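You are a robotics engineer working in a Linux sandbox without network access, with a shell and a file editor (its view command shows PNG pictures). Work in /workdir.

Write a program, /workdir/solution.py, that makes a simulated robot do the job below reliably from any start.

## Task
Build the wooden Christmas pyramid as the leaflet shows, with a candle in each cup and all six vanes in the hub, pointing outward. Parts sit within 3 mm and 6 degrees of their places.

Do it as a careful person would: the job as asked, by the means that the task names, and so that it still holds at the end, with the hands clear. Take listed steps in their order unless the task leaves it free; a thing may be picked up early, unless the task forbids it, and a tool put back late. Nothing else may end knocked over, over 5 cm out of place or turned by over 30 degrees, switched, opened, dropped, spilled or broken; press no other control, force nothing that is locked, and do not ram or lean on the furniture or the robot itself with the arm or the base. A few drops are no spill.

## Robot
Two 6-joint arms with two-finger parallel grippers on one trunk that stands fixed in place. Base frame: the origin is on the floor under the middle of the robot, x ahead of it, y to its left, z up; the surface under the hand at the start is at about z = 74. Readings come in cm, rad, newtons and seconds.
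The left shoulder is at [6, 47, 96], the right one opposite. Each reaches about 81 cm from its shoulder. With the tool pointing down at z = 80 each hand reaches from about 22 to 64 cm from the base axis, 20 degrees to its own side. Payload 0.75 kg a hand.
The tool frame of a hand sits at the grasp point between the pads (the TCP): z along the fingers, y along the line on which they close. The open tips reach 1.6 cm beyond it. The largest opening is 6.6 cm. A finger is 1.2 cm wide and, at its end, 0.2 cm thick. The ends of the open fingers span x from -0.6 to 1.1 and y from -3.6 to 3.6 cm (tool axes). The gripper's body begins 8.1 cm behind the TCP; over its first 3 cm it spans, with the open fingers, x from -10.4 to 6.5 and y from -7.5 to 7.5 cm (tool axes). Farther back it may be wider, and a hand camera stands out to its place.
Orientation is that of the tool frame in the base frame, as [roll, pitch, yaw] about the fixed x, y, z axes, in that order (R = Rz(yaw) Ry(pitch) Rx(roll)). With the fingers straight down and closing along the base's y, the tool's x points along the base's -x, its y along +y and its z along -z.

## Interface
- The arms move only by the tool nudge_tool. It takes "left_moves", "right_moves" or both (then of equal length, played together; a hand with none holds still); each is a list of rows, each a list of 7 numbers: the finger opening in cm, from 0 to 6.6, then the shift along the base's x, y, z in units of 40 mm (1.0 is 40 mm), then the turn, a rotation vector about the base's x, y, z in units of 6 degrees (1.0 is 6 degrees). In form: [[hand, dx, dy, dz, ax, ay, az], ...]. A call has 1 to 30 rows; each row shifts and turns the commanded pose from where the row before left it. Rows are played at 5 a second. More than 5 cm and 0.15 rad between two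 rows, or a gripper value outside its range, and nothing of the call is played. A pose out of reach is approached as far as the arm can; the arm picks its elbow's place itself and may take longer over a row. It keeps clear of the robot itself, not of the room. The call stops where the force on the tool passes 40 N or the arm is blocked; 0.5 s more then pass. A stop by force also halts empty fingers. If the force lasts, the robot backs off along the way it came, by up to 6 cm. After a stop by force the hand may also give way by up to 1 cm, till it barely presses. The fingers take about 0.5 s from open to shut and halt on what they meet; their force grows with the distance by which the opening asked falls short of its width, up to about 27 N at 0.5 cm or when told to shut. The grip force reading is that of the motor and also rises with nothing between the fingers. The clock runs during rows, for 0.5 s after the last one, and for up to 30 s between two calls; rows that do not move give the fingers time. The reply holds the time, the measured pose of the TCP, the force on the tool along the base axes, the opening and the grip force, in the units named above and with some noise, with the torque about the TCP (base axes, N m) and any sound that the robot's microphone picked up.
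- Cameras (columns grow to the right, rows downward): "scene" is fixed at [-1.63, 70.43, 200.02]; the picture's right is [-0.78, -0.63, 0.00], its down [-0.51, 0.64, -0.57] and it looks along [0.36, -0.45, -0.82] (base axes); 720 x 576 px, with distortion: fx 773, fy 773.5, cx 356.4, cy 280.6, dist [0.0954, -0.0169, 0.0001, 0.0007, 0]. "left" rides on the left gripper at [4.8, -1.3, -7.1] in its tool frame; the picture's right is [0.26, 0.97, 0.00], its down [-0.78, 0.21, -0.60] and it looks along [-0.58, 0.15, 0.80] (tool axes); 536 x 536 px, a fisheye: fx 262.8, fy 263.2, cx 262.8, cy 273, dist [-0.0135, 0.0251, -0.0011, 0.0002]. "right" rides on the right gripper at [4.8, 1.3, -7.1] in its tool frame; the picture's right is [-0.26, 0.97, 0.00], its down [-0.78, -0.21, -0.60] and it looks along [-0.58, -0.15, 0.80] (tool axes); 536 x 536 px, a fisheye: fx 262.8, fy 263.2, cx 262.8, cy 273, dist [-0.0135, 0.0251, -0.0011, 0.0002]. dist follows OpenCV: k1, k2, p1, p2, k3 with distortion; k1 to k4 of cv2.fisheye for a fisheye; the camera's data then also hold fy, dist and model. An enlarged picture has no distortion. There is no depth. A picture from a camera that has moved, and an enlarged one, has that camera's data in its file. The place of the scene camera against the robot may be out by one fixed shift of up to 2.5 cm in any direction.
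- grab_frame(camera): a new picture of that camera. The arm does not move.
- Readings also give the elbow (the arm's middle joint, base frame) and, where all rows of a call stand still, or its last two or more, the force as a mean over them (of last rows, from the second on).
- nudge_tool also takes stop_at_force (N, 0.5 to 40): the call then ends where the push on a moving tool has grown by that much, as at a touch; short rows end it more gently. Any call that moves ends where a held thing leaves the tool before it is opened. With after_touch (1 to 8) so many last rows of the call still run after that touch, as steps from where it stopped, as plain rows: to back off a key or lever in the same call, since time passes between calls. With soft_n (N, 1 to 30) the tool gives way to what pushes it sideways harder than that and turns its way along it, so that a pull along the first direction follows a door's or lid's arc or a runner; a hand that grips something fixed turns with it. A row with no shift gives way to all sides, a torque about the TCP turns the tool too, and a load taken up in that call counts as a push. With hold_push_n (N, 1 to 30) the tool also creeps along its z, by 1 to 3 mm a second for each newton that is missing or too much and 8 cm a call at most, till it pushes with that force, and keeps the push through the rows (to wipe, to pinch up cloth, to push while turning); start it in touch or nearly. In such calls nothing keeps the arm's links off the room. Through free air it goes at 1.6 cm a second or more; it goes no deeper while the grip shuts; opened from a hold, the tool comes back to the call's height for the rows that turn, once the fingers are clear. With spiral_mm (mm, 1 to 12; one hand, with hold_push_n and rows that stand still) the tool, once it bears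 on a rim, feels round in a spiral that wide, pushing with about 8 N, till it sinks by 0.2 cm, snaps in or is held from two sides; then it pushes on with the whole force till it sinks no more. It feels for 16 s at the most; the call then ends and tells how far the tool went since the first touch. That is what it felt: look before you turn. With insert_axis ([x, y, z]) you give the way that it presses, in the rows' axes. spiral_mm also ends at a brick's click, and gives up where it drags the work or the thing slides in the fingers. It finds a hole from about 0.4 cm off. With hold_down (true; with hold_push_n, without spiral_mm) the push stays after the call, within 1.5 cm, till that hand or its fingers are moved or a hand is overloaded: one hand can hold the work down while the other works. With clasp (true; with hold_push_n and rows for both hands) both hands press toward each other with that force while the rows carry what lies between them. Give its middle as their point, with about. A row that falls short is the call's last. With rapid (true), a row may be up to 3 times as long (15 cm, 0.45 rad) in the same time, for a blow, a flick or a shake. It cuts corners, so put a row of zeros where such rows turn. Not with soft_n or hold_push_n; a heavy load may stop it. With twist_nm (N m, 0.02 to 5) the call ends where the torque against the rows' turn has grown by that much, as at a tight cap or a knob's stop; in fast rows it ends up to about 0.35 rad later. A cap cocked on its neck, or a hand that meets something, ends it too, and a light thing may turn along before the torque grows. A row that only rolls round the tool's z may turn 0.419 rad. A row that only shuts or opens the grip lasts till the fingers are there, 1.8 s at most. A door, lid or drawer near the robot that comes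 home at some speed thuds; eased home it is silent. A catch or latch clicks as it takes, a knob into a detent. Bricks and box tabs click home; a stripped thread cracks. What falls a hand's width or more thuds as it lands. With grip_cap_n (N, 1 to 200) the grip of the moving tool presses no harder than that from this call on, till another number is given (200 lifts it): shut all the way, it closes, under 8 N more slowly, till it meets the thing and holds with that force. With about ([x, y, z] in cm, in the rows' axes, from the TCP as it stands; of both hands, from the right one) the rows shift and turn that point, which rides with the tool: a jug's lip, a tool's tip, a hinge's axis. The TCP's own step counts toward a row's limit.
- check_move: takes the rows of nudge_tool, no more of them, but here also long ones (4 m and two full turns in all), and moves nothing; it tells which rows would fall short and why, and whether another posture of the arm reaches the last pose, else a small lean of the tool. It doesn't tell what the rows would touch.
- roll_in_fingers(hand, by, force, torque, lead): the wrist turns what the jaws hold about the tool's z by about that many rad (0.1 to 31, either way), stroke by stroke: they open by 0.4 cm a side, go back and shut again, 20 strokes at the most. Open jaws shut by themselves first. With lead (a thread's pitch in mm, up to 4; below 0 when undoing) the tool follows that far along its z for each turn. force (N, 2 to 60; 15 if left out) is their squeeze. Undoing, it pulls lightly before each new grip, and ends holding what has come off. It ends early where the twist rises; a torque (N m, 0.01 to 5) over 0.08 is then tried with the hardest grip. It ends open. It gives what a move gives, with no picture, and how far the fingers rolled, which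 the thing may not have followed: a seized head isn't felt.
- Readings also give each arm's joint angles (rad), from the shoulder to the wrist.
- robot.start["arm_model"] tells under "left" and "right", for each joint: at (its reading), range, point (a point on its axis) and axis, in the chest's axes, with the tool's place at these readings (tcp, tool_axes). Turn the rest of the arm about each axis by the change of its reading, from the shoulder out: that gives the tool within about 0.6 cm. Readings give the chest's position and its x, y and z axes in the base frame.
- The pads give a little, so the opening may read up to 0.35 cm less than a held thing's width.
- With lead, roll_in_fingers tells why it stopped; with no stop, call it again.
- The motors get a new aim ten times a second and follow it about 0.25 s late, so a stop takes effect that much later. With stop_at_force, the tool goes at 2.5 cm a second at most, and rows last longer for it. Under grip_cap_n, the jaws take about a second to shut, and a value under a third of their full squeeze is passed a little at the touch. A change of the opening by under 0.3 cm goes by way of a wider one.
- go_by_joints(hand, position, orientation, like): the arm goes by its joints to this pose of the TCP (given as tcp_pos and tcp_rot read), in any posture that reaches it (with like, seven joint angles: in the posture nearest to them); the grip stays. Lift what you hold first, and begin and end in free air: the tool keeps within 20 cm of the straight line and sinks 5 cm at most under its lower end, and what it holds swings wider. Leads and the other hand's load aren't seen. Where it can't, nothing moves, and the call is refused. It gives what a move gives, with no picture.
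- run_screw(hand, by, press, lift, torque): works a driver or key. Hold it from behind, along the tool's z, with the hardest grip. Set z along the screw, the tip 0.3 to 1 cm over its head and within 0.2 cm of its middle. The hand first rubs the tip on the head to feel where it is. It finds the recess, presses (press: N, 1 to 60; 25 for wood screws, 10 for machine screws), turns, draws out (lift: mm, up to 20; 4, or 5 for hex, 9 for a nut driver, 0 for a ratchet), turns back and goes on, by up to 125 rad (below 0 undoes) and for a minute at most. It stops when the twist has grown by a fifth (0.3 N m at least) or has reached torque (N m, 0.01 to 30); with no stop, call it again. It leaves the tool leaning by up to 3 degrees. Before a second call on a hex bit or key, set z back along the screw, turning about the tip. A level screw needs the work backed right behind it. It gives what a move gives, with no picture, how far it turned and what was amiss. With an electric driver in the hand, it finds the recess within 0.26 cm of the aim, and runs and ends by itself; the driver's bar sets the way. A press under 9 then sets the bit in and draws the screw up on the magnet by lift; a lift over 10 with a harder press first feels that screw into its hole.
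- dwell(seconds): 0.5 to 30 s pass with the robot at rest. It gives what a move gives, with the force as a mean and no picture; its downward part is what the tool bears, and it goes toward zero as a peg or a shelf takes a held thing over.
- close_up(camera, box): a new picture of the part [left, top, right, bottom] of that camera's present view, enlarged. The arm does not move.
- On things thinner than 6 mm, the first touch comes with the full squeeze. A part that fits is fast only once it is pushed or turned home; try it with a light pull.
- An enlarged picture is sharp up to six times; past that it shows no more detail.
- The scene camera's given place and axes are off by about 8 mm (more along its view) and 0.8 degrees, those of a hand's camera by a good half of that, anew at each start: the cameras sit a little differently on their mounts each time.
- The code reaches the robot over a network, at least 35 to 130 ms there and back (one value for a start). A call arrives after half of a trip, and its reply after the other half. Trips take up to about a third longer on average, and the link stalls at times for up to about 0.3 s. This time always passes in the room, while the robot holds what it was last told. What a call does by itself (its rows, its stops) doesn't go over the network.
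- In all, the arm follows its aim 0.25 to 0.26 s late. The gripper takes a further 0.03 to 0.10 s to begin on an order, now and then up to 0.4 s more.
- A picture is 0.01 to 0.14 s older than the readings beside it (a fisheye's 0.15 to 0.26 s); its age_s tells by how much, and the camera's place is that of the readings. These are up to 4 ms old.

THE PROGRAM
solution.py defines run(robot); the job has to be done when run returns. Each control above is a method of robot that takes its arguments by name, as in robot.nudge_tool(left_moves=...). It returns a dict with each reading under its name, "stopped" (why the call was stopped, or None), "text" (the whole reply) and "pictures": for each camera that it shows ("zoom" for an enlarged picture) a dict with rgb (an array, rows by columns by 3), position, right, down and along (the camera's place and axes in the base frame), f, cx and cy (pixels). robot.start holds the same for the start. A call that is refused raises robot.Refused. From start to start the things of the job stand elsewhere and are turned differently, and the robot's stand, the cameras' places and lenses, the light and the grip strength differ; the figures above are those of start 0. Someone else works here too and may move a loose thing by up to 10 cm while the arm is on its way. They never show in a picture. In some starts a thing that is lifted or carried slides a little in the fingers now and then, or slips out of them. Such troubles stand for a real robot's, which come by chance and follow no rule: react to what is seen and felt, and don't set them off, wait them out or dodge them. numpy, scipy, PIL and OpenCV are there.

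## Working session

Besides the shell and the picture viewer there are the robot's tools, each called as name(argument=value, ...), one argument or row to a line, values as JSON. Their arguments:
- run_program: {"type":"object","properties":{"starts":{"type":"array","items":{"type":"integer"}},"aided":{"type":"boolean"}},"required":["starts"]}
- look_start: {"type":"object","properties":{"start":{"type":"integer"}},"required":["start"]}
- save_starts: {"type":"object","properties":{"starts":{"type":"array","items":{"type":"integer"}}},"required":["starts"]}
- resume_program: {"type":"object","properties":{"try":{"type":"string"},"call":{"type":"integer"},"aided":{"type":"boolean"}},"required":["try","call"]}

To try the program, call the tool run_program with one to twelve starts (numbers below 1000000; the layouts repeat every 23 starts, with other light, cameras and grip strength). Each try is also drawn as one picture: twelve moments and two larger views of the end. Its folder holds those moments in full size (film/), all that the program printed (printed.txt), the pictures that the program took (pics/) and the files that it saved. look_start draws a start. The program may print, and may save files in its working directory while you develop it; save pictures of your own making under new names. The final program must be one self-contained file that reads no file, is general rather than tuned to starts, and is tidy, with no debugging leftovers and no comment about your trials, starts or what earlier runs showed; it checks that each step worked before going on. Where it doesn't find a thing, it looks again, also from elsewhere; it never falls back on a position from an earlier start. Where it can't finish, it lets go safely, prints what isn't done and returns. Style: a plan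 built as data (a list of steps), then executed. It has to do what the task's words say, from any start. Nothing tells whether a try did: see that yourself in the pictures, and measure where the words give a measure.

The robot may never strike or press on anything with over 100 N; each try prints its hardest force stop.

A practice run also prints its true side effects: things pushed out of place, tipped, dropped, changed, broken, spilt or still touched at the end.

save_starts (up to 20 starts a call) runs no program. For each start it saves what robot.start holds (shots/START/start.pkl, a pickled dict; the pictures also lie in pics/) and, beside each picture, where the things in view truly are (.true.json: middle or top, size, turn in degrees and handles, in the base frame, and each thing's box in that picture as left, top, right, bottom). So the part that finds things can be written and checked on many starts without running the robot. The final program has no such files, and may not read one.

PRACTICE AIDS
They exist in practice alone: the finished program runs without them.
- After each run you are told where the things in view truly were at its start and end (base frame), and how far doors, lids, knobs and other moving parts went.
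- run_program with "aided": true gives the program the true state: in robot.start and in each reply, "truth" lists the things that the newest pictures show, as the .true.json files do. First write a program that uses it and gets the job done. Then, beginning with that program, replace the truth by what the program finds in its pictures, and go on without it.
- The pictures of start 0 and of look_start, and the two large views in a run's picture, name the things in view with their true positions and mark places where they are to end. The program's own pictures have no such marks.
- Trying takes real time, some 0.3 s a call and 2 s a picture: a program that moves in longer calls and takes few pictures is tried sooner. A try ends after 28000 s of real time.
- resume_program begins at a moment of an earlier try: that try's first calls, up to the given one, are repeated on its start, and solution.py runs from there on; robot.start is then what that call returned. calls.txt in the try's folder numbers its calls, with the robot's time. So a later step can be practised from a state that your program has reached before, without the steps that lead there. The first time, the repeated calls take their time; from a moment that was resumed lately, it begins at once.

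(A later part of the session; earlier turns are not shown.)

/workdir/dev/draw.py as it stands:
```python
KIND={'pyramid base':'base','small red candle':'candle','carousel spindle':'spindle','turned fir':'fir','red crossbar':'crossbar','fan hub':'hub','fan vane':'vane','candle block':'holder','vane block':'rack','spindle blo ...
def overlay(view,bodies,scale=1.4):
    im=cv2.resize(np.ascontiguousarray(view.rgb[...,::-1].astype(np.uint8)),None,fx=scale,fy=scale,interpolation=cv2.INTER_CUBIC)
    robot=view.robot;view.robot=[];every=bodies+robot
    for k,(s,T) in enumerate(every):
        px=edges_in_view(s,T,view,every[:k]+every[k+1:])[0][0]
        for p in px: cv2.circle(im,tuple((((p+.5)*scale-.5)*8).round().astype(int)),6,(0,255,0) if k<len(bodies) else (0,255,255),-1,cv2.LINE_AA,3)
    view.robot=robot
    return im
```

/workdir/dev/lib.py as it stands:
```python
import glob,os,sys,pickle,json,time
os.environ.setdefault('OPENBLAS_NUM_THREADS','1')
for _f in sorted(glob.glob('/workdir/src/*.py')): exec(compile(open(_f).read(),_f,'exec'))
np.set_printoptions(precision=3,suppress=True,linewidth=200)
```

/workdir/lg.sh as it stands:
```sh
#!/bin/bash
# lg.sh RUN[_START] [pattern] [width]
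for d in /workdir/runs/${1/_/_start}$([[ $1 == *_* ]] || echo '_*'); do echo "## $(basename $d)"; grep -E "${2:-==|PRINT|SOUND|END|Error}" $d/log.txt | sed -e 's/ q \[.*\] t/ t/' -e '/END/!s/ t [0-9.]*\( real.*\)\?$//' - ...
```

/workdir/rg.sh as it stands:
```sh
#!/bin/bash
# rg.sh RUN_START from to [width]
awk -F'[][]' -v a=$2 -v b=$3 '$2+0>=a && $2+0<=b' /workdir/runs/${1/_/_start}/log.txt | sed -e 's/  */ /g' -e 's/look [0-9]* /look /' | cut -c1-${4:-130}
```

```bash
cd /workdir && cat src/85_shove.py src/90_run.py
```

```text
# ---------------------------------------------------------------- bringing things into reach

def reach(point):
    return min(norm((point - shoulder(hand))[:2]) for hand in SIDE)


def plan_shove(cell, movers, point, motion, length):
    """An arm and its tool poses that come down behind a point of the first mover and push it along; or None.

    The motion gives the movers' displacement for each share of the way, which is so many cm long.
    Where the arm can't reach behind a loose part, the fingertips come down on its far edge and drag it.
    """
    lead, step, tilts, options = 28, 0.25, np.arange(70) * DEG, []
    track = [place(motion(k * step / length), point) for k in range(-lead, int(length / step) + 1)]
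    before, after = [thing.body for thing in movers], [(movers[0].shape, motion(1) @ movers[0].T)]

    def easiest(hand, spot):
        x, y, _ = spot - shoulder(hand)
        heading = about_z(np.arctan2(y, x))
        tools = np.array([pose(heading @ about_y(np.pi - tilt), spot) for tilt in tilts]) @ pose(p=-FINGERTIP)
        costs = strain(hand, np.array([tools, pose(p=LIFT * Z) @ tools]), -0.02).max(0) + tilts ** 2
        costs -= slack(joints_for(hand, tools))
        return tools[costs.argmin()], costs.min()

    def last_clear(tools, bodies, margin):
        clear = (k for k in reversed(range(len(tools))) if clearance(finger_bodies(tools[k], 0), bodies, 1) > margin)
        return next(clear, 0)

    for arm in cell.arms.values():
        tools, costs = zip(*(easiest(arm.hand, spot) for spot in track))
        first, last = last_clear(tools[:lead], before, 0.45), last_clear(tools, after, 0)
        space = Space(arm, movers, False)
        if not movers[0].seat:
            first = max(first, np.isfinite(costs).argmax())
        if not arm.held and 0 < first < last and all(space.room(T, 0) > 0.1 for T in tools[first:last:3]):
            stroke = [*tools[first:last:2], tools[last], tools[last], tools[max(last - 3, first)]]
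            options.append((max(costs[first:]), arm, stroke))
    return next((option[1:] for option in sorted(options, key=lambda option: option[0]) if option[0] < np.inf), None)


def shove(arm, tools, thing):
    park(arm.partner)
    arm.opening, expected = 0.0, thing.T
    approach(arm, shifted(tools[0], LIFT * Z), thing)
    sight([arm], [thing])
    if apart(expected, thing.T) > 2:
        raise Setback(f"the {thing.kind} has moved")
    arm.glide(shifted(tools[0], 1.3 * Z), 0.6)
    clear = lower(arm, lambda h: shifted(tools[0], h * Z), lambda: -arm.miss(tools[0])[2], 0.2, 0.35)
    arm.follow([shifted(T, 0 if clear else (-arm.miss(tools[0])[2] - 0.3) * Z) for T in tools], False)
    arm.glide(shifted(tools[-1], LIFT * Z), 0.6)


def turned_seats(seats):
    """For each arm, the free slot that the least turn of the hub would bring to face it."""
    def facing(seat, hand):
        x, y, _ = unplace(seat.T, shoulder(hand)) + SLOTS[0][:3, 3]
        return seat._replace(spin=np.arctan2(y, x))

    nearest = [min((facing(seat, hand) for seat in seats), key=lambda seat: abs(seat.spin)) for hand in SIDE]
    return [seat for seat in nearest if abs(seat.spin) > 15 * DEG]


def turn_hub(cell, hub, spin):
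    """Turn the hub by pushing against the neck of a vane that is in it."""
    def motion(share):
        return pose(about_z(share * spin), hub.middle) @ pose(p=-hub.middle)

    vanes = [vane for vane in cell.all("vane") if vane.seat]
    for vane in sorted(vanes, key=lambda vane: reach(place(motion(0.5), vane.middle))):
        plan = plan_shove(cell, [vane, *vanes], place(vane.T, [3.8, 0, -0.5]), motion, 7.2 * abs(spin))
        if plan:
            shove(*plan, vane)
            hub.local = hub.local @ pose(about_z(spin))
            hub.loosen(0, [0.02, 0.02, 0.08], hub.T)
            sight(plan[:1], [vane, hub], np.vstack([place(thing.T, thing.shape.corners) for thing in (vane, hub)]))
            return
    raise Setback("no way to turn the hub")


def rake(cell, thing):
    """Push a part for which there is no grip to where it lies nearer and freer."""
    others, options = cell.bodies([thing]), []

    def room(shift):
        return clearance([(thing.shape, shifted(thing.T, shift))], others, 3.0)

    for shift in ring(40) * RANDOM.uniform(3, 9, (40, 1)):
        goal = thing.middle + shift
        if cell.inland(goal) > 7 and all(room(share * shift) > min(room(0), 0.3) - 0.1 for share in shares(1, 0.15)):
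            options.append((max(reach(goal) - 50, 0) - room(shift), shift))
    point = np.r_[thing.middle[:2], TABLE + max(headroom([thing.body]), 0) + 0.6]
    for _, shift in sorted(options, key=lambda option: option[0]):
        plan = plan_shove(cell, [thing], point, lambda share: pose(p=share * shift), norm(shift))
        if plan:
            shove(*plan, thing)
            thing.lay(shifted(thing.T, shift), 1.0)
            look_for(cell, thing)
            return
    raise Lost(thing)


def dragged(T, cup, shift):
    """The base's pose once its middle has been drawn by a shift; it swings round behind the cup that is pulled."""
    for _ in range(8):
        T = pose(about_z(np.cross(T[:3, :3] @ cup, shift / 8)[2] / BASE_RADIUS ** 2) @ T[:3, :3], T[:3, 3] + shift / 8)
    return T


def plan_slide(cell, cup, goal):
    """An arm, a grip and a hold on this cup with which the base can be drawn to the goal; or None."""
    base, options = cell.all("base")[0], []
    for arm, grip, T in product(cell.arms.values(), GRIPS["base"], SYMMETRIES["candle"]):
        hold = pose(p=cup) @ T @ grip.T
        tools = np.array([backed(at @ hold, distance) for at in (base.T, goal) for distance in (0, STANDOFF)])
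        options.append((strain(arm.hand, tools).max() + grip.cost, arm, grip, hold, tools))
    for cost, arm, grip, hold, tools in sorted(options, key=lambda option: option[0]):
        space = Space(arm, partner=False)
        if cost < np.inf and not arm.held and all(space.room(T, grip.gape) > need for T, need in zip(tools, (0.15, 2))):
            return arm, grip, hold, goal
    return None


def easier_stand(cell, part, choices, gain):
    """A short slide of the base that eases the hardest of the choices of seats by that gain; or None."""
    base = cell.all("base")[0]
    here, others = base.T, [thing.body for thing in cell.things if base not in thing.stack]

    def cost(T):
        base.local = T
        worst = max(Transfer(cell, part, seats).seating()[0] for seats in choices)
        base.local = here
        return min(worst, 6 + reach(T[:3, 3]) / 2)

    least, best = cost(here) - gain - base.nudges, None
    for distance, heading, cup in product((4.0, 8, 12), (180, 140, 220), CUPS):
        T = dragged(here, cup, gap(here, base.origin)[0] * [1, 1, 0] + distance * about_z(heading * DEG)[:, 0])
        price = 0.3 * (distance - 4.0) + 0.02 * max(reach(place(here, cup)) - 55, 0)
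        way = [(base.shape, blend(here, T, share)) for share in (0.3, 0.6, 1)]
        if least > price + 0.8 and cell.inland(T[:3, 3]) > 12 and clearance(way, others, 1.0) > 0.8:
            price += cost(T)
            plan = price < least and plan_slide(cell, cup, T)
            least, best = (price, plan) if plan else (least, best)
    return best


def slide_base(arm, grip, hold, goal):
    """Draw the base to a pose, aiming past it by as much as the soft joints give."""
    base, beyond = arm.cell.all("base")[0], np.zeros(3)
    park(arm.partner)
    close_on(arm, grip, base, hold)
    hold = inverse(base.T) @ arm.T
    base.nudges += 1
    try:
        for _ in range(4):
            if norm(arm.miss(goal @ hold)) > 0.35:
                arm.glide(shifted(goal @ hold, beyond), 0.3, False)
                beyond += 0.8 * arm.miss(goal @ hold) * [1, 1, 0]
    finally:
        base.lay(arm.T @ inverse(hold), 0.3)
        base.loosen(0, 0.1 * Z, pose(p=place(arm.T, PINCH)))
    let_go(arm, grip.gape)
    sight([arm], [base], jolt=2.0)


# ---------------------------------------------------------------- working through the plan

PATIENCE = 50


def plan_step(cell, step):
    """A part for a step, and the legs of its way if there is one."""
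    seats, loose = free_seats(cell, step), [thing for thing in cell.all(step.part) if not thing.seat]
    if not seats or not loose:
        wanted = [under for thing in cell.kit if thing.kind in (step.host, step.part) for under in thing.stack]
        raise Lost(next(thing for thing in wanted if not thing.found))
    loose = [thing for thing in loose if thing.grip] or [thing for thing in loose if thing.handled] or loose
    loose.sort(key=lambda thing: len(thing.failures) - clearance([thing.body], cell.bodies([thing]), 5.0) / 3)
    if step.host == "base":
        seats = [max(seats, key=lambda seat: seat.T[0, 3])]
    elif len(seats) < len(SLOTS) and not loose[0].grip:
        seats += turned_seats(seats)
    for thing in loose * 2:
        legs = Transfer(cell, thing, seats).solve()
        if legs:
            return thing, legs
    return loose[0], []


def advance(cell, step):
    """Do the next leg of a step, or what has to come before it."""
    thing, legs = plan_step(cell, step)
    seats, slide = free_seats(cell, step), None
    if step.part == "candle" and not (thing.grip and legs):
        slide = easier_stand(cell, thing, [[seat] for seat in seats], 0.6)
    elif not legs:
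        slide = easier_stand(cell, thing, [seats], 10)
    if slide:
        slide_base(*slide)
    elif legs and legs[-1].target.spin:
        turn_hub(cell, legs[-1].target.host, np.clip(legs[-1].target.spin, -75 * DEG, 75 * DEG))
    elif legs:
        ACTIONS[legs[0].action](legs[0], thing)
    elif thing.grip:
        put_aside(thing.parent)
    elif thing.parent:
        raise Lost(thing)
    else:
        rake(cell, thing)


def undone(cell):
    """The steps whose parts are not in their seats."""
    seated, steps = [thing.kind for thing in cell.kit if thing.seat and thing.found], []
    for step in PLAN:
        if step.part in seated:
            seated.remove(step.part)
        else:
            steps.append(step)
    return steps


def free_hands(cell):
    """Take the hands away from what they touch; give the part that has slipped out of one, if any."""
    fallen = None
    for arm in sorted(cell.arms.values(), key=lambda arm: bool(arm.held)):
        thing = arm.held
        if thing:
            arm.jaws(0)
        if thing and arm.width < EMPTY:
            fallen, thing.grip = thing, None
            thing.lay(on_table(thing.shape, thing.T), 2.0)
        if arm.held:
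            lift_clear(arm, 0)
        elif Space(arm).room(arm.T, arm.width) < 0.5:
            let_go(arm, arm.opening)
    return fallen


def find_in_hand(thing):
    """Look from two sides at a part that has shifted in the fingers; if that doesn't find it, lay it down."""
    arm = thing.parent
    for jolt in (1.5, 3.0, 5.0):
        go_and_watch(arm.partner, place(thing.T, thing.shape.cloud[::9] * 1.2), others=[arm.camera.T[:3, 3]])
        points = place(thing.T, thing.shape.middle + 1.5 * (thing.shape.corners - thing.shape.middle))
        marks = [arm.cell.track(thing, arm.cell.picture(eye, points), jolt) or 0 for eye in (arm.partner, arm)]
        if max(marks) > 0.65:
            return
    put_aside(arm)


def back_off(arm):
    """Draw a blocked arm back; give the thing that it most likely met."""
    others = [thing for thing in arm.cell.things if not thing.grip]
    nearest = min(others, key=lambda thing: clearance(arm.bodies, [thing.body], 20.0))
    space, retreats = Space(arm), (shifted(arm.T, LIFT * Z), backed(arm.T, LIFT), arm.T)
    arm.glide(max(retreats, key=lambda T: space.room(T, arm.width, arm.cargo, 1.0)), 0.6)
    return nearest.stack[-1]


def recover(cell, setback):
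    lost = free_hands(cell) or getattr(setback, "thing", None)
    if isinstance(setback, Blocked) and not lost:
        lost = back_off(setback.arm)
    if isinstance(setback, Proud):
        press_home(cell, setback.thing)
    elif lost and lost.grip:
        find_in_hand(lost)
    elif lost:
        look_for(cell, lost)


def build(cell):
    """Do the steps in their order and look the result over; give up on a step that keeps failing."""
    setback, effort = None, Counter()
    while max(effort.values(), default=0) < PATIENCE:
        steps = undone(cell)
        effort[len(steps)] += 1
        try:
            if setback:
                recover(cell, setback)
                setback = None
            elif steps:
                advance(cell, steps[0])
            else:
                inspect(cell)
                return
        except (Setback, cell.robot.Refused, ValueError) as trouble:
            print("Setback:", trouble)
            setback = trouble


def withdraw(cell):
    """Lay down whatever is still held and take both hands out of the way."""
    for arm in sorted(cell.arms.values(), key=lambda arm: not arm.held) * 3:
        with suppress(Setback, cell.robot.Refused):
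            free_hands(cell)
            if arm.held:
                put_aside(arm)
            park(arm)


def report(cell):
    faults = [step.name for step in undone(cell)]
    faults += [f"{thing.kind} pushed fully home" for thing in cell.things if thing.seat and not thing.seat.holds(thing)]
    print("Not done: " + ", ".join(faults) if faults else "The pyramid is built.")


def run(robot):
    cell = Cell(robot)
    try:
        for _ in range(3):
            with suppress(Setback):
                survey(cell)
            if cell.things:
                build(cell)
                break
    finally:
        withdraw(cell)
        report(cell)
```

```bash
cd /workdir && ./lg.sh 026_67 | cut -c1-3000; grep -n "has moved" runs/026_start67/log.txt | head -4
```

```text
## 026_start67
[0] survey  [40] missing ['stand'] [40] pick candle left w 1.4 tilt 60 camup  [57] seat candle left w 1.4 tilt 59 camup  [104] pick candle left w 1.4 tilt 0  [123] lay candle left w 1.4 tilt 1  [140] pick candle right w 1.4 tilt 30  [157] seat candle right w 1.4 tilt 29  [193] pick candle left w 1.4 tilt 19  [210] seat candle left w 1.4 tilt 19  [243] pick candle left w 1.4 tilt 39  [260] seat candle left w 1.4 tilt 39  [294] pick spindle left w 1.0 tilt 60 camup  [311] ! spindle is not where it was [313] look_for spindle [326] missing [] [326] pick spindle left w 1.0 tilt 60 camup  [344] seat spindle left w 1.0 tilt 60 camup  [398] pick fir left w 2.6 tilt 50 camup  [416] seat fir left w 2.6 tilt 50 camup  [472] pick crossbar left w 2.6 tilt 12  [490] pass crossbar left w 2.6 tilt 9  [514] seat crossbar right w 2.6 tilt 60 camup  [565] pick hub right w 2.2 tilt 28  [584] seat hub right w 2.2 tilt 28  [617] pick vane right w 0.26 tilt 41 camup skew 22 [639] pass vane right w 0.26 tilt 67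 skew 22 [665] seat vane left w 1.2 tilt 40  [701] pick vane left w 0.26 tilt 24 skew 22 [724] pass vane left w 0.26 tilt 29 skew 22 [749] seat vane right w 1.2 tilt 19  [784] pick vane right w 0.26 tilt 15 skew 44 [796] ! vane has moved [796] pick vane right w 0.26 tilt 25 skew 22 [804] ! vane has moved [804] pick vane right w 0.26 tilt 46  [813] ! vane has moved [813] pick vane right w 0.26 tilt 25 skew 44 [822] ! vane has moved [822] pick vane right w 0.26 tilt 35 camup skew 44 [832] ! vane has moved [832] pick vane right w 0.26 tilt 41 camup skew 22 [842] ! vane has moved [842] pick vane right w 0.26 tilt 46  [852] ! vane has moved [852] pick vane right w 0.26 tilt 25 camup skew 44 [862] ! vane has moved [862] pick vane right w 0.26 tilt 15 skew 44 [873] ! vane has moved [873] pick vane right w 0.26 tilt 24 skew 22 [881] ! vane has moved [881] pick vane right w 0.26 tilt 28 camup skew 22 [893] ! vane has moved [893] pick vane right w 0.26 tilt 25 skew 44 [905] ! vane has moved [905] pick vane right w 0.26 tilt 25 camup skew 44 [915] ! vane has moved [915] pick vane right w 0.26 tilt 41 skew 22 [924] ! vane has moved [924] pick vane right w 0.26 tilt 41 skew 22 [934] ! vane has moved [934] pick vane right w 0.26 tilt 15 skew 44 [944] ! vane has moved [944] pick vane right w 0.26 tilt 15 camup skew 44 [952] ! vane has moved [952] pick vane right w 0.26 tilt 41 skew 22 [960] ! vane has moved [960] pick vane right w 0.26 tilt 46  [969] ! vane has moved [969] pick vane right w 0.26 tilt 25 camup skew 44 [977] ! vane has moved [977] pick vane right w 0.26 tilt 15 skew 44 [987] ! vane has moved [987] pick vane right w 0.26 tilt 41 camup skew 22 [997] ! vane has moved [997] pick vane right w 0.26 tilt 51  [1009] ! vane has moved [1009] pick vane right w 0.26 tilt 15 skew 44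 [1017] ! vane has moved [1017] pick vane right w 0.26 tilt 25 skew 44 [1025] ! vane has moved [1025] withdraw  [1028] PRINT Not done: vane 3 in the hub, vane 4 in the hub, vane 5 in the hub, vane 6
470:[796] PRINT Setback: the vane has moved
476:[804] PRINT Setback: the vane has moved
482:[813] PRINT Setback: the vane has moved
488:[822] PRINT Setback: the vane has moved
```

```bash
cd /workdir && cat src/55_arm.py src/60_cell.py src/65_route.py
```

```text
# ---------------------------------------------------------------- driving an arm

class Setback(Exception):
    """A step did not work out; it may be tried again."""


class Blocked(Setback):
    """An arm could not finish a move."""

    def __init__(self, arm, why):
        super().__init__(f"the {arm.hand} arm {why}")
        self.arm = arm


class Arm:
    """One arm: the errors of its readings, and moves that make up for its sag and friction."""

    PLAY = np.array([4.2, 12.3, 7.5, 1.7, 1.3, 3.6]) * 1e-3
    GIVE = np.array([8.0, 2.8, 3.1, 15.0, 14.0, 30.0]) * 1e-3
    WOBBLE = spread(0.06, 0.002)

    def __init__(self, cell, hand):
        self.cell, self.hand, self.parent = cell, hand, None
        self.errors = np.zeros(19)
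        self.offsets, self.bending, self.footing, self.wobble = np.split(self.errors, [6, 10, 13])
        deviations = np.r_[0.02, 0.02, 0.02, 0.03, 0.03, 0.045, 0.002, 0.003, 0.01, 0.01, 0.3, 0.3, 0.4]
        cell.belief.add(self, block_diag(np.diag(deviations ** 2), self.WOBBLE))
        self.camera = Frame(cell.belief, self, MOUNTS[hand], spread([0.28, 0.28, 0.55], 0.006))
        self.lens = View(cell.robot.start["pictures"][hand])
        self.q, self.opening = None, WIDE
        self.read(cell.robot.start)
        self.aim = forward(hand, self.q - self.GIVE * gravity(hand, self.q))

    def read(self, reply):
        hand = self.hand
        q = np.delete(reply[hand + "_joint angles"], 2)
        told = pose(Rotation.from_euler("xyz", reply[hand + "_tcp_rot"]).as_matrix(), reply[hand + "_tcp_pos"])
        J = jacobian(hand, q)[:3]
        q = q + J.T @ np.linalg.solve(J @ J.T + 100 * np.eye(3), told[:3, 3] - forward(hand, q)[:3, 3])
        if self.q is not None:
            keep = np.exp(-max(norm(q - self.q) - 0.003, 0))
            self.wobble *= keep
            self.cell.belief.fade(slice(self.slots.stop - 6, self.slots.stop), keep, (1 - keep ** 2) * self.WOBBLE)
        self.q, self.load, self.width = q, gravity(hand, q), reply[hand + "_gripper_width"]
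        self.correct(0)

    def correct(self, step):
        self.errors += step
        bent = self.q + self.offsets + np.r_[0, self.bending, 0] * self.load
        T, self.pivots, self.axes = chain(self.hand, bent)
        self.T = shifted(T, self.footing) @ twist(self.wobble)

    def rates(self):
        screws = np.vstack([np.cross(self.pivots + self.footing, self.axes).T, self.axes.T])
        return np.hstack([screws, (screws * self.load)[:, 1:5], np.eye(6, 3), adjoint(self.T)])

    def readings_for(self, T):
        """The joint readings at which the tool truly has this pose."""
        q = joints_for(self.hand, shifted(T @ inverse(twist(self.wobble)), -self.footing)) - self.offsets
        return q - np.r_[0, self.bending, 0] * gravity(self.hand, q)

    @property
    def held(self):
        return next((thing for thing in self.cell.kit if thing.parent is self), None)

    @property
    def cargo(self):
        """The held part's shape and its pose in the tool's axes, if there is one."""
        return self.held and (self.held.shape, self.held.local)

    @property
    def partner(self):
        return self.cell.arms[OTHER[self.hand]]

    @property
    def bodies(self):
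        return arm_bodies(self.hand, self.T, self.width)

    def send(self, aims, **options):
        """Play commanded poses as rows; tell why the robot stopped, if it did."""
        rows, last = [], self.aim
        for aim in aims:
            shift, spin = gap(last, aim)
            count = int(max(norm(shift) / 4.8, norm(spin) / 0.145)) + 1
            row = [float(v) for v in (self.opening, *shift / count / 4, *spin / count / (6 * DEG))]
            rows += [row] * count
            last = aim
        for first in range(0, len(rows), 30):
            reply = self.cell.call("nudge_tool", **{self.hand + "_moves": rows[first:first + 30]}, **options)
            if reply["stopped"]:
                self.aim = forward(self.hand, self.q)
                return reply["stopped"]
        self.aim = last
        return None

    def follow(self, poses, free=True):
        """Go through true tool poses. In free air, what is left over corrects the next move."""
        aims, last, lead = [], self.q, np.zeros(6)
        for T in poses:
            q = self.readings_for(T)
            lead = np.clip(lead + (q - last) / 0.001, -1, 1)
            command = q + lead * self.PLAY - self.GIVE * gravity(self.hand, q)
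            aims.append(forward(self.hand, command))
            last = q
        stopped = self.send(aims + aims[-1:])
        if stopped:
            raise Blocked(self, stopped)
        if free:
            miss = last - self.q
            self.aim = forward(self.hand, command - (0.5 + 0.45 * ramp(np.abs(miss), 0.004, 0.012)) * miss)

    def glide(self, T, pace=1.0, free=True):
        """A straight move, at so many cm a row."""
        shift, spin = gap(self.T, T)
        count = int(max(norm(shift), 25 * norm(spin)) / pace) + 1
        self.follow([blend(self.T, T, k / count) for k in range(1, count + 1)], free)

    def miss(self, T, point=PINCH):
        return place(T, point) - place(self.T, point)

    def settle(self, T, within):
        """Correct until the fingertips are that near their place."""
        for _ in range(6):
            miss = self.miss(T)
            if norm(miss * [1, 1, 0.5]) < within and norm(gap(self.T, T)[1]) < 0.02:
                break
            self.glide(T)
            if norm(miss) > 0.7 and norm(self.miss(T) - miss) < 0.1:
                raise Blocked(self, "has met something")

    def jaws(self, opening):
        self.opening = float(np.clip(opening, 0, WIDE))
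        if self.send([self.aim] * 3):
            self.send([self.aim] * 3)


# ---------------------------------------------------------------- the robot with what it knows of the table

GOOD_FIT = 0.42


class Cell:
    def __init__(self, robot):
        self.robot, self.reply = robot, robot.start
        self.belief, self.table = Belief(), None
        self.kit = [Thing(self.belief, kind) for kind in KIT]
        self.arms = {hand: Arm(self, hand) for hand in SIDE}

    def call(self, name, **arguments):
        reply = getattr(self.robot, name)(**arguments)
        if "left_tcp_pos" in reply:
            self.reply = reply
            self.recall(reply)
        return reply

    def recall(self, reply):
        for arm in self.arms.values():
            arm.read(reply)

    @property
    def things(self):
        """The things whose places are known."""
        return [thing for thing in self.kit if all(under.found for under in thing.stack)]

    def all(self, kind):
        return [thing for thing in self.things if thing.kind == kind]

    def bodies(self, without=()):
        return [thing.body for thing in self.things if thing not in without]

    def inland(self, points):
        """How far points lie inside the table's edge."""
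        return -(points[..., :2] @ self.table[:, :2].T + self.table[:, 2]).max(-1)

    def picture(self, arm, points=None):
        """The wide view of a hand's camera, or a close-up that takes in the points."""
        self.call("dwell", seconds=0.5)
        if points is None:
            view = View(self.call("grab_frame", camera=arm.hand)["pictures"][arm.hand])
        else:
            pixels = arm.lens.project(unplace(arm.camera.T, points))
            low, high = np.clip([pixels.min(0), pixels.max(0)], 50, arm.lens.size - 50)
            half = np.clip((high - low).max() / 2 + 12, 45, 190)
            middle = np.clip((low + high) / 2, 40 + half, arm.lens.size - 40 - half)
            box = [int(v) for v in (*(middle - half), *(middle + half))]
            view = View(self.call("close_up", camera=arm.hand, box=box)["pictures"]["zoom"])
        view.arm, view.readings = arm, {key: value for key, value in self.reply.items() if key != "pictures"}
        self.situate(view)
        return view

    def situate(self, view):
        """Give the view its camera's place and the parts of the robot that may show in it."""
        arm = view.arm
        view.T, view.robot = arm.camera.T, finger_bodies(arm.T, arm.width) + arm.partner.bodies

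    def measure(self, node, shape, view, blockers, jolts=()):
        """Fit a shape that rides on the node and, if it fits well, correct the estimate.

        Jolts are nodes with the covariance of a sudden shift, which is believed only if it fits clearly better.
        """
        self.situate(view)
        rates = self.belief.rates(node, view.arm.camera)
        ray = unplace(node.T, view.T[:3, 3]) - shape.middle
        before = rates @ self.belief.cov @ rates.T + spread(0.008 + 0.0004 * norm(ray), 0.015 / shape.radius)
        before[:3, :3] += np.outer(ray, ray) * 0.003 ** 2
        found = fit(shape, node.T, before, [view], blockers)
        if found and found.quality < 0.72 and found.seen > 0.25 and jolts:
            wider = before + sum(rates[:, link.slots] @ cov @ rates[:, link.slots].T for link, cov in jolts)
            other = fit(shape, node.T, wider, [view], blockers)
            if other and other.quality > max(found.quality + 0.1, 0.55) and other.seen > 0.25:
                for link, cov in jolts:
                    self.belief.fade(link.slots, 1, cov)
                found, before = other, wider
        if found and found.quality > GOOD_FIT and found.seen > 0.12:
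            self.belief.correct(rates, before, found.cov, found.change)
        return found

    def track(self, thing, view, jolt=0.0):
        """How well the view shows the thing near its place, from 0 to 1; None if it can't tell."""
        jolts = [(under, jolt ** 2 * under.upset()) for under in thing.stack if jolt]
        found = self.measure(thing, thing.shape, view, self.bodies([thing]), jolts)
        return found.quality if found and found.seen > (0.12 if found.quality > GOOD_FIT else 0.3) else None

    def scan(self, view):
        """Track everything in a wide view; give the things in whose places it shows the bare table."""
        gone, mask = [], view.uncovered(view.robot)
        for thing in self.things:
            mark, skin = self.track(thing, view), thing.shape.skin
            if mark is not None and mark < GOOD_FIT and not thing.grip and not thing.seat:
                blue, seen = view.votes(place(thing.T, skin[:, :3] - 0.12 * skin[:, 3:6]), BLUE, mask)
                if blue.sum() > 0.3 * seen.sum() + 5:
                    gone.append(thing)
        return gone


# ---------------------------------------------------------------- ways through free air

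class Space:
    """The room that the things, the table and the rest of the robot leave to one arm and its load."""

    def __init__(self, arm, without=(), partner=True):
        self.hand = arm.hand
        self.obstacles = [thing.body for thing in arm.cell.kit if thing not in (arm.held, *without)]
        self.obstacles += arm.partner.bodies if partner else []

    def room(self, T, opening, load=None, limit=5.0):
        movers = arm_bodies(self.hand, T, opening)[:-1] + ([(load[0], T @ load[1])] if load else [])
        corners = np.vstack([place(at, shape.corners) for shape, at in movers])
        limit = min(limit, corners[:, 2].min() - TABLE, (corners[:, ::2] - BEAM_CORNER).max(1).min())
        return clearance(movers, self.obstacles, limit)


def apart(A, B):
    return norm(A[:3, 3] - B[:3, 3]) + 11 * norm(A[:3, :3] - B[:3, :3])


def swing(hand, a, b, step):
    """Tool poses about a step apart, as the joints turn evenly from a to b."""
    coarse = [forward(hand, q) for q in np.linspace(a, b, 5)]
    count = int(sum(map(apart, coarse, coarse[1:])) / step) + 1
    return [forward(hand, q) for q in np.linspace(a, b, count + 1)[1:]]


def find_route(arm, goal, narrows=0.0):
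    """Postures between which the arm can swing freely to the goal, or None.

    The way may be about as tight as its ends are for so many cm of narrows, and has to widen from there on.
    """
    hand, space, load, width = arm.hand, Space(arm), arm.cargo, max(arm.width, arm.opening)
    ends = [(T, space.room(T, width, load)) for T in (arm.T, goal)]
    ends = [(T, min(0.7 * room, room - 0.1) - 0.015 * narrows) for T, room in ends]

    def passable(a, b):
        poses, k = swing(hand, a, b, 1.0), 0
        while k < len(poses):
            room = space.room(poses[k], width, load, 7.0)
            need = min(2.5, *(least + 0.12 * max(norm(poses[k][:3, 3] - T[:3, 3]) - narrows, 0) for T, least in ends))
            if room < need:
                return False
            k += max(1, int(room - need + 1))
        return True

    trees = [[[joints_for(hand, T)]] for T, _ in ends]
    if passable(trees[0][0][0], trees[1][0][0]):
        return trees[0][0] + trees[1][0]
    for attempt in range(160):
        mine, theirs = trees[attempt % 2], trees[1 - attempt % 2]
        branch = mine[-1] if attempt < 16 else mine[RANDOM.integers(len(mine))]
        T = forward(hand, branch[-1])
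        q = joints_for(hand, shifted(T, 4 * Z - 2.5 * T[:3, 2] * (attempt % 4 < 2)))
        if attempt >= 16:
            towards = (q, PARK, theirs[-1][-1])[RANDOM.integers(3)]
            q = branch[-1] + RANDOM.uniform(0.1, 1) * (towards - branch[-1] + RANDOM.normal(0, 0.2, 6))
        q = np.clip(q, LOW, HIGH)
        if passable(branch[-1], q):
            mine.append(branch + [q])
            for other in sorted(theirs, key=lambda path: norm(path[-1] - q))[:2]:
                if passable(q, other[-1]):
                    return (mine[-1] + other[::-1])[::-1 if attempt % 2 else 1]
    return None


def travel(arm, goal):
    """Go to the goal through free air."""
    route = find_route(arm, goal) or find_route(arm, goal, 9.0)
    if route is None:
        raise Setback(f"no free way for the {arm.hand} arm")
    poses = [T for a, b in zip(route, route[1:]) for T in swing(arm.hand, a, b, 0.5)]
    rows, k = [], 0
    while k < len(poses):
        rows.append(poses[k])
        k += int(min(6 if arm.held else 8, 1.7 * np.sqrt(min(k + 1, len(poses) - k))))
    if rows:
        arm.follow(rows + poses[-1:])


def park(arm):
    goal = forward(arm.hand, PARK)
    if apart(arm.T, goal) > 5:
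        travel(arm, goal)
```

```bash
cd /workdir && cat src/76_transfer.py src/78_look.py
```

```text
# ---------------------------------------------------------------- from where a part is to its seat

Leg = namedtuple("Leg", "action arm grip tool target")
LIFT = 3.5
ON_TABLE, IN_AIR = ([26, -45, TABLE], [58, 45, TABLE]), ([28, -22, 83], [50, 22, 100])


def free_spots(cell, thing, low, high, margin, count):
    """Random points in a box, if possible with that margin to the other things and to the table's edge."""
    spots = RANDOM.uniform(low, high, (20 * count, 3))
    room = np.min([shape.beyond(unplace(T, spots)) for shape, T in cell.bodies([thing])] + [cell.inland(spots)], axis=0)
    return spots[np.argsort(-np.minimum(room, margin), kind="stable")[:count]]


class Transfer:
    """The cheapest chain of grips that takes a part to a seat, by way of the table or the other hand."""

    def __init__(self, cell, thing, seats):
        self.cell, self.thing, self.seats, self.found = cell, thing, seats, {}
        self.holds = [(arm, grip) for arm in cell.arms.values() for grip in GRIPS[thing.kind]]
        if thing.grip:
            self.holds.append((thing.parent, thing.grip._replace(T=inverse(thing.local))))
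        fellows = cell.all("vane") if thing.kind == "vane" else [thing]
        self.spaces = {(arm, seating): Space(arm, fellows if seating else [thing], False)
                       for arm in cell.arms.values() for seating in (False, True)}
        self.turns, self.skewed = SYMMETRIES[thing.kind], np.array([is_turned(grip.skew) for _, grip in self.holds])
        self.own = np.array([grip.cost + sum(1.5 for hand, T in thing.failures if hand is arm and apart(T, grip.T) < 7)
                             for arm, grip in self.holds])
        self.places = {"pick": [thing.T], "seat": [seat.T for seat in seats]}
        self.lifts = {"pick": LIFT, "lay": LIFT, "pass": 0, "seat": seats[0].mouths[0] + 1}
        self.options = {action: self.strains(action, places) for action, places in self.places.items()}
        self.options["seat"] += [[1.5 * bool(seat.spin) + 0.5 * abs(seat.spin)] for seat in seats]
        self.costs = {"pick": self.options["pick"].min((1, 2)) + self.own,
                      "seat": self.options["seat"].min((1, 2)) + [grip.seating for _, grip in self.holds]}
        if thing.parent or apart(thing.T, on_table(thing.shape, thing.T, 1)) > 3:
            self.costs["pick"][self.skewed] = np.inf
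        if thing.grip:
            self.costs["pick"] = np.r_[np.full(len(self.holds) - 1, np.inf), 0]
            self.costs["seat"][-1] += self.own[-1] - thing.grip.cost
            self.found["pick", (len(self.holds) - 1,)], self.own[-1] = None, np.inf

    def tools(self, action, grip, places):
        """The tool's pose for each place and symmetry of the part."""
        extra = {"pick": grip.skew, "lay": grip.slant}.get(action, np.eye(4))
        tools = np.array(places)[:, None] @ (self.turns @ grip.T @ extra)
        if action == "lay":
            tools[..., 2, 3] -= headroom([(self.thing.shape, tools[0, 0] @ inverse(grip.T))])
        return tools

    def strains(self, action, places):
        """For each hold, place and symmetry: the worst strain at the grip, behind it and above it."""
        rows, lift = [], self.lifts[action]
        for arm, grip in self.holds:
            tools = self.tools(action, grip, places)
            poses = [tools, tools @ pose(p=-STANDOFF * Z)] + ([pose(p=lift * Z) @ tools] if lift else [])
            rows.append(strain(arm.hand, np.array(poses)).max(0))
        return np.array(rows, np.float32)

    def add_stopovers(self):
        """Free places on the table and in the air where the grip can be changed."""
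        cell, thing, shape = self.cell, self.thing, self.thing.shape
        few, rest = len(self.turns) > 2, shape.rests[0]
        radius = norm((place(rest, shape.corners) - place(rest, shape.middle))[:, :2], axis=1).max()
        rest = shifted(rest, -place(rest, shape.middle) * [1, 1, 0])
        self.places["lay"] = [pose(about_z(RANDOM.uniform(0, 2 * np.pi)), spot * [1, 1, 0]) @ rest for spot in
                              free_spots(cell, thing, *ON_TABLE, radius + 2.5, 70 if few else 200)]
        self.places["pass"] = [pose(Rotation.from_quat(RANDOM.normal(size=4)).as_matrix(), spot) @ pose(p=-shape.middle)
                               for spot in free_spots(cell, thing, *IN_AIR, radius + 3, 60 if few else 700)]
        self.options.update({action: self.strains(action, self.places[action]) for action in ("lay", "pass")})
        self.options["again"] = self.strains("pick", self.places["lay"])
        stands = thing.kind != "spindle"
        for action, then, price in (("lay", "again", 2.0 if stands else np.inf), ("pass", "pass", 2.5)):
            giving, taking = self.options[action].min(2), self.options[then].min(2)
            self.costs[action] = np.array([(row + taking).min(1) for row in giving]) + self.own + price
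        hands = np.array([arm.hand for arm, _ in self.holds])
        points = np.array([place(grip.T, [PINCH, -9 * Z]) for _, grip in self.holds])
        roomy = np.any([(norm(place(T, points) - points[:, None], axis=3) > [2.1, 10]).all(2) for T in self.turns], 0)
        self.costs["pass"][(hands == hands[:, None]) | ~roomy | self.skewed] = np.inf

    def squeeze(self, action, arm, grip, tool):
        """The cost of coming near other things while gripping or letting go there."""
        path, room = [(backed(tool, d), grip.gape) for d in (0, 1.5, STANDOFF)], 1.0 if self.lifts[action] else 3.0
        wanted = room
        for T, opening in path + [(shifted(tool, z * Z), grip.width) for z in np.arange(self.lifts[action], 1, -2.5)]:
            room = self.spaces[arm, action == "seat"].room(T, opening, limit=room)
            if room < 0.08 + (wanted - 1) / 2:
                return np.inf
        return 2 * (1 - room / wanted) ** 2

    def best(self, action, hold, places, strains):
        """The cheapest of a hold's options at these places, as cost and leg."""
        (arm, grip), best = self.holds[hold], (np.inf, None)
        tools = self.tools(action, grip, places)
        for m, s in zip(*np.unravel_index(np.argsort(strains, axis=None), strains.shape)):
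            if strains[m, s] < best[0] - 0.1:
                cost = strains[m, s] + self.squeeze(action, arm, grip, tools[m, s])
                if cost < best[0]:
                    best = cost, Leg(action, arm, grip, tools[m, s], self.seats[m] if action == "seat" else None)
        return best

    def examine(self, action, holds):
        """Check one link of a chain for collisions; give what that adds to its cost, and its leg."""
        first, places = self.options[action][holds[0]], self.places[action]
        if len(holds) == 1:
            cost, leg = self.best(action, holds[0], places, first)
            return cost - first.min(), leg
        second, (other, grip) = self.options["again" if action == "lay" else action][holds[1]], self.holds[holds[1]]
        both, best, then = first.min(1) + second.min(1), (np.inf, None), "pick" if action == "lay" else action
        for m in np.argsort(both)[:12]:
            if both[m] < best[0] - 1:
                cost, leg = self.best(action, holds[0], places[m:m + 1], first[m:m + 1])
                strains = second[m] + cost
                for s in np.flatnonzero(np.isfinite(strains)) if action == "pass" else ():
                    taker = arm_bodies(other.hand, places[m] @ self.turns[s] @ grip.T, grip.gape)
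                    room = clearance(arm_bodies(leg.arm.hand, leg.tool, leg.grip.gape), taker, 2.5)
                    strains[s] += 2.5 - room if room > 1.0 else np.inf
                    if room < 0 and len(self.turns) == 1:
                        return np.inf, None
                cost, taking = self.best(then, holds[1], places[m:m + 1], strains[None])
                if cost < best[0]:
                    best = cost, leg._replace(target=taking)
        return best[0] - both.min(), best[1]

    def seating(self):
        """The easiest grip at the seat, as cost and leg."""
        best, costs = (np.inf, None), self.costs["seat"]
        for k in np.argsort(costs):
            if costs[k] < best[0] - 0.1:
                extra, leg = self.examine("seat", (k,))
                best = min(best, (costs[k] + extra, leg), key=lambda option: option[0])
        return best

    def cheapest(self):
        """The cost and the links of the cheapest chain with two stopovers at the most."""
        totals, chains = self.costs["pick"], [[("pick", (k,))] for k in range(len(self.holds))]
        actions, best = [action for action in ("lay", "pass") if action in self.costs], (np.inf, [])
        for _ in range(3 if actions else 1):
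            k = int((totals + self.costs["seat"]).argmin())
            best = min(best, (totals[k] + self.costs["seat"][k], chains[k] + [("seat", (k,))]), key=lambda v: v[0])
            if actions:
                onward = np.vstack([totals[:, None] + self.costs[action] for action in actions])
                ways, origins = np.divmod(onward.argmin(0), len(totals))
                totals = onward.min(0)
                chains = [chains[i] + [(actions[w], (int(i), k))] for k, (w, i) in enumerate(zip(ways, origins))]
        return best

    def solve(self):
        """The legs of the best chain that is free of collisions; none if there is no such chain."""
        for _ in range(600):
            cost, chain = self.cheapest()
            link = next((link for link in chain[-1:] + chain if link not in self.found), None)
            if cost > 3.5 and "lay" not in self.costs:
                self.add_stopovers()
            elif link:
                extra, self.found[link] = self.examine(*link)
                self.costs[link[0]][link[1]] += extra
            else:
                return [self.found[link] for link in chain if self.found[link]]
        return []


# ---------------------------------------------------------------- looking at the work

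class Lost(Setback):
    """A thing is not where it was."""

    def __init__(self, thing):
        super().__init__(f"the {thing.kind} is not where it was")
        self.thing = thing


class Proud(Setback):
    """A part is in its seat, but not all the way."""

    def __init__(self, thing):
        super().__init__(f"the {thing.kind} is not fully home")
        self.thing = thing


SIGHT = unit([0, -0.35, 1])


def viewpoints(arm, points, others=(), keep_off=(), distance=(15, 30), rise=0.4):
    """Tool poses from which the camera sees the points, across the other lines of sight; best first."""
    middle, mount, space = points.mean(0), arm.camera.local, Space(arm)
    space.obstacles += list(keep_off)
    turns = Rotation.from_quat(RANDOM.normal(size=(6000, 4))).as_matrix()
    rays, distances = turns @ mount[:3, :3] @ SIGHT, RANDOM.uniform(*distance, len(turns))
    eyes, tools = middle - rays * distances[:, None], np.tile(np.eye(4), (len(turns), 1, 1))
    tools[:, :3, :3], tools[:, :3, 3] = turns, eyes - turns @ mount[:3, 3]
    costs = strain(arm.hand, tools) + distances / 15 + 3 * (rays[:, 2] + rise) ** 2 + 9 * (rays[:, 2] > -0.1)
    for eye in others:
        costs += 3 * (rays @ unit(middle - eye)) ** 2
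    found = []
    for k in np.argsort(costs)[:150]:
        if costs[k] < (sorted(found)[2][0] if len(found) > 2 else 12) and space.room(tools[k], WIDE, limit=4) > 3.5:
            found.append((costs[k] + 6 * concealed(space.obstacles, eyes[k], points).mean(), k))
    return [tools[k] for _, k in sorted(found)[:3]]


def go_and_watch(arm, points, **options):
    """Take an empty hand to where it sees the points; tell whether there is such a place."""
    arm.opening = WIDE
    goal = next((T for T in viewpoints(arm, points, **options) if find_route(arm, T)), None)
    if goal is not None:
        travel(arm, goal)
    return goal is not None


def sight(arms, things, points=None, jolt=1.0):
    """Close-ups by these hands that bring the things' places up to date; one that is plainly gone is lost."""
    points = place(things[0].T, things[0].shape.corners) if points is None else points
    riders = [vane for vane in arms[0].cell.all("vane") if vane.seat and vane.parent in things and vane not in things]
    for thing in dict.fromkeys(under for thing in riders + things for under in thing.stack):
        thing.slacken()
    marks = {thing: [] for thing in things}
    for arm in arms:
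        view = arm.cell.picture(arm, points)
        for rider in riders:
            arm.cell.track(rider, view)
        for thing in things:
            marks[thing].append(arm.cell.track(thing, view, jolt))
    for thing in things:
        told = [mark for mark in marks[thing] if mark is not None]
        if told and max(told) < GOOD_FIT:
            raise Lost(thing)


def glance(arm):
    """A wide look at whether anything has been moved."""
    gone = arm.cell.scan(arm.cell.picture(arm))
    if gone:
        raise Lost(gone[0])


def look_for(cell, thing):
    """Look for a thing from where the hands are, then round its last place, then all over the table."""
    spot, views = np.r_[thing.middle[:2], TABLE + 1], []
    free = sorted((arm for arm in cell.arms.values() if not arm.held), key=lambda arm: norm(shoulder(arm.hand) - spot))
    thing.found = False
    if not thing.shape.portable:
        discover(cell, thing, [cell.picture(arm) for arm in cell.arms.values()], spot, 0.65)
    fence = [(other.shape, shifted(other.T, 8 * way)) for other in cell.kit if thing in other.stack for way in ring(6)]
    for _ in range(0 if thing.found else 4):
        park(free[0].partner)
        if go_and_watch(free[0], spot + 7 * ring(8), others=[view.T[:3, 3] for view in views], keep_off=fence,
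                        distance=(24, 42), rise=0.85):
            views.append(cell.picture(free[0]))
    if views:
        take_stock(cell, views, spot)
    if not thing.found:
        take_stock(cell, views + [view for arm in free for view in overview(arm, 1)])
    if not thing.found:
        raise Setback(f"the {thing.kind} is nowhere to be seen")
    if thing.seat:
        confirm_seat(cell, thing)


def confirm_seat(cell, thing):
    """Check that a part sits right; if it doesn't seem to, judge it afresh from two more sides."""
    if thing.seat.holds(thing):
        return
    points, eyes = place(thing.T, thing.shape.corners), []
    thing.loosen([0.05, 0.05, 0.2], 0.04, thing.T)
    for arm in cell.arms.values():
        park(arm.partner)
        if not arm.held and go_and_watch(arm, points, others=eyes):
            sight([arm], thing.stack[:2], np.vstack([points, thing.parent.middle]))
            eyes.append(arm.camera.T[:3, 3])
    if not thing.seat.holds(thing, 1.2, 15):
        thing.seat = None
        raise Setback(f"the {thing.kind} is not in its seat")
    if not thing.seat.holds(thing) and thing.nudges < 2:
        raise Proud(thing)


def inspect(cell):
    """Look over the parts that nothing locks in place, from both sides."""
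    groups = [cell.all("base") + cell.all("candle") + cell.all("hub"), cell.all("hub") + cell.all("vane")]
    for arm in cell.arms.values():
        park(arm.partner)
        if go_and_watch(arm, np.array([thing.middle for thing in sum(groups, [])]), distance=(30, 40), rise=0.6):
            for group in groups:
                sight([arm], group, np.vstack([place(thing.T, thing.shape.corners) for thing in group]))
    for group in groups:
        for thing in group[1:]:
            confirm_seat(cell, thing)
```

```bash
cd /workdir && ./rg.sh 026_67 780 835 220; cat dev/t7.py; cat dev/ld.py
```

```text
[782] look r van:- van:92/4.7mm/5.1d hub:89/0.3mm/1.5d
[784] look l van:100/0.6mm/0.7d van:92/0.2mm/0.6d hub:91/0.3mm/0.4d
[784] -> vane est [ 44.74 -11.05 95.3 ] tilt 4 TRUE [44.6, -11.3, 95.3] yaw -132.0 tilt 4 seat err [ 0.46 -0.32 0.31] tilt 2.6 yaw -0.3
[784] == pick vane right w 0.26 tilt 15 skew 44 q [ 0.58 0.85 1.24 -0.24 1.2 2.07] t 1154.3 real 2332 cpu 60
[789] look r van:95/0.9mm/0.4d
[791] look r bas:87/0.5mm/0.2d rac:67/0.5mm/0.1d van:83/0.1mm/0.0d van:50/0.4mm/0.2d van:65/0.7mm/0.2d
[796] look r van:91/0.8mm/0.3d
[796] -> vane est [ 51. -25.53 75.09] tilt 77 TRUE [50.8, -25.6, 75.0] yaw 100.0 tilt 76
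[796] PRINT Setback: the vane has moved
[796] == pick vane right w 0.26 tilt 25 skew 22 q [ 0.61 0.44 2.13 0.42 0.9 -1.25] t 1191.7 real 2385 cpu 62
[799] look r van:-
[801] look r bas:69/0.4mm/0.0d lea:94/1.2mm/0.1d fir:52/0.1mm/0.0d cro:57/0.3mm/0.1d spi:74/0.1mm/0.0d rac:76/0.3mm/0.0d can:76/0.2mm/0.0d can:85/0.3mm/0.0d can:52/0.5mm/0.1d hub:60/0.2mm/0.1d van:81/0.4mm/0.0d van:84/0.
[804] look r van:-
[804] -> vane est [ 25.68 -27.79 75.09] tilt 76 TRUE [25.5, -27.8, 75.0] yaw 87.0 tilt 76
[804] PRINT Setback: the vane has moved
[804] == pick vane right w 0.26 tilt 46 skew 0 q [ 0.54 0.65 1.93 -0.7 1.19 -2.18] t 1200.0 real 2407 cpu 67
[807] look r van:81/1.0mm/0.1d
[809] look r bas:64/0.5mm/0.0d lea:93/0.5mm/0.0d fir:49/0.0mm/0.0d cro:69/0.2mm/0.0d spi:79/0.2mm/0.0d rac:82/0.2mm/0.0d can:93/0.3mm/0.0d can:39/0.0mm/0.0d hub:46/0.2mm/0.0d van:61/0.1mm/0.0d van:85/0.2mm/0.1d van:80/0.
[813] look r van:85/1.0mm/0.1d
[813] -> vane est [ 41.23 -41.74 75.09] tilt 76 TRUE [41.0, -41.9, 75.0] yaw -178.0 tilt 76
[813] PRINT Setback: the vane has moved
[813] == pick vane right w 0.26 tilt 25 skew 44 q [ 0.32 0.76 1.46 0.55 0.95 -1.75] t 1211.2 real 2434 cpu 76
[816] look r van:93/1.1mm/0.2d
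[818] look r bas:66/0.5mm/0.0d lea:98/0.7mm/0.1d fir:52/0.2mm/0.0d cro:54/0.1mm/0.0d spi:69/0.3mm/0.0d rac:78/0.3mm/0.0d can:77/0.2mm/0.0d can:90/0.2mm/0.0d can:16/0.0mm/0.0d hub:62/0.2mm/0.0d van:83/0.3mm/0.0d van:79/0.
[822] look r van:93/1.3mm/0.1d
[822] -> vane est [ 51.05 -25.3 75.1 ] tilt 77 TRUE [50.8, -25.6, 75.0] yaw 100.0 tilt 76
[822] PRINT Setback: the vane has moved
[822] == pick vane right w 0.26 tilt 35 camup skew 44 q [-0.65 0.39 2.41 0.71 0.84 0.32] t 1226.2 real 2460 cpu 79
[826] look r van:82/1.3mm/0.3d
[828] look r bas:68/0.3mm/0.0d lea:96/0.3mm/0.0d fir:51/0.2mm/0.0d cro:57/0.1mm/0.0d spi:72/0.1mm/0.0d rac:79/0.2mm/0.0d can:75/0.1mm/0.0d can:86/0.1mm/0.0d can:16/0.0mm/0.0d hub:60/0.1mm/0.0d van:76/0.5mm/0.0d van:88/0.
[832] look r van:83/0.4mm/0.2d
[832] -> vane est [ 28.3 -48.34 75.08] tilt 76 TRUE [28.1, -48.5, 75.0] yaw -92.0 tilt 76
[832] PRINT Setback: the vane has moved
[832] == pick vane right w 0.26 tilt 41 camup skew 22 q [ 0.9 0.7 1.75 -0.08 1.4 -0.75] t 1235.8 real 2481 cpu 82
[835] look r van:-
exec(open('/workdir/dev/ld.py').read())
np.set_printoptions(precision=1)
for m in moves(sys.argv[1]):
    n,h,a,q0,goal,q1=m[:6]
    if int(sys.argv[2])<=n<=int(sys.argv[3]): print(n,h[0],'want',((goal-q0)*1e3).round().astype(int),'miss',((goal-q1)*1e3).round().astype(int),(place(forward(h,goal),PINCH)-place(forward(h,q1),PINCH))*10)
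exec(open('/workdir/dev/lib.py').read())
exec(open('/workdir/dev/draw.py').read())
G=globals()
SHARED={**{('s',k):s for k,s in SHAPES.items()},**{('p',st.part,i,j):p for j,st in enumerate(PLAN) for i,p in enumerate(st.places)}}
def load(run,n):
    class U(pickle.Unpickler):
        def persistent_load(s,k): return None if k[0]=='robot' else G[k[1]] if k[0]=='c' else SHARED[k]
    d='/workdir/runs/%s/s/'%run.replace('_','_start');n=max(int(f[:-4]) for f in os.listdir(d) if int(f[:-4])<=n)
    return U(open(d+f'{n}.pkl','rb')).load()
def moves(run):
    f=open('/workdir/runs/%s/moves.pkl'%run.replace('_','_start'),'rb');M=[]
    while 1:
        try: M.append(pickle.load(f))
        except EOFError: return M
def gname(l):
    return f"{l.action[:3]}{l.arm.hand[0].upper()}{l.grip.width}/{angle(l.tool[:3,2],-Z)/DEG:.0f}{'^' if l.tool[2,0]>0.1 else ''}"+('~%.0f'%(norm(turn_vector(l.grip.skew[:3,:3]))/DEG) if l.action=='pick' and l.grip.skew.trace()<3.99 else '')
import json,glob
def pic(run,n,cell,hand):
    d='/workdir/runs/%s/'%run.replace('_','_start')
    k=sum(1 for l in open(d+'calls.txt') if l.split() and l.split()[0].isdigit() and int(l.split()[0])<=n and l.split()[-1] in('close_up','grab_frame'))
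    fs=sorted((f for f in glob.glob(d+'pics/*.png') if '/000_' not in f),key=lambda f:int(os.path.basename(f).split('_')[0]))
    f=fs[k-1];p=json.load(open(f[:-3]+'json'));p['rgb']=cv2.imread(f)[...,::-1]
    v=View(p);v.arm=cell.arms[hand];v.readings=cell.reply;cell.situate(v);return v
def wides(run,a,b,cell):
    d='/workdir/runs/%s/'%run.replace('_','_start');M=moves(run);V=[]
    import re
    hands={int(m[1]):m[2] for m in re.finditer(r'look (\d+) ([lr])',open(d+'log.txt').read())}
    for l in open(d+'calls.txt'):
        w=l.split()
        if w[-1]=='grab_frame' and a<=int(w[0])<=b:
            n=int(w[0]);r={}
            for h in SIDE:
                q=[m for m in M if m[1]==h and m[0]<=n][-1][5];T=forward(h,q)
                r.update({h+'_joint angles':np.insert(q,2,0),h+'_tcp_pos':T[:3,3],h+'_tcp_rot':Rotation.from_matrix(T[:3,:3]).as_euler('xyz'),h+'_gripper_width':6.6})
            cell.recall(r);v=pic(run,n,cell,'left' if hands[n]=='l' else 'right');v.readings=r;v.n=n;V.append(v)
    cell.recall(cell.reply);return V
```

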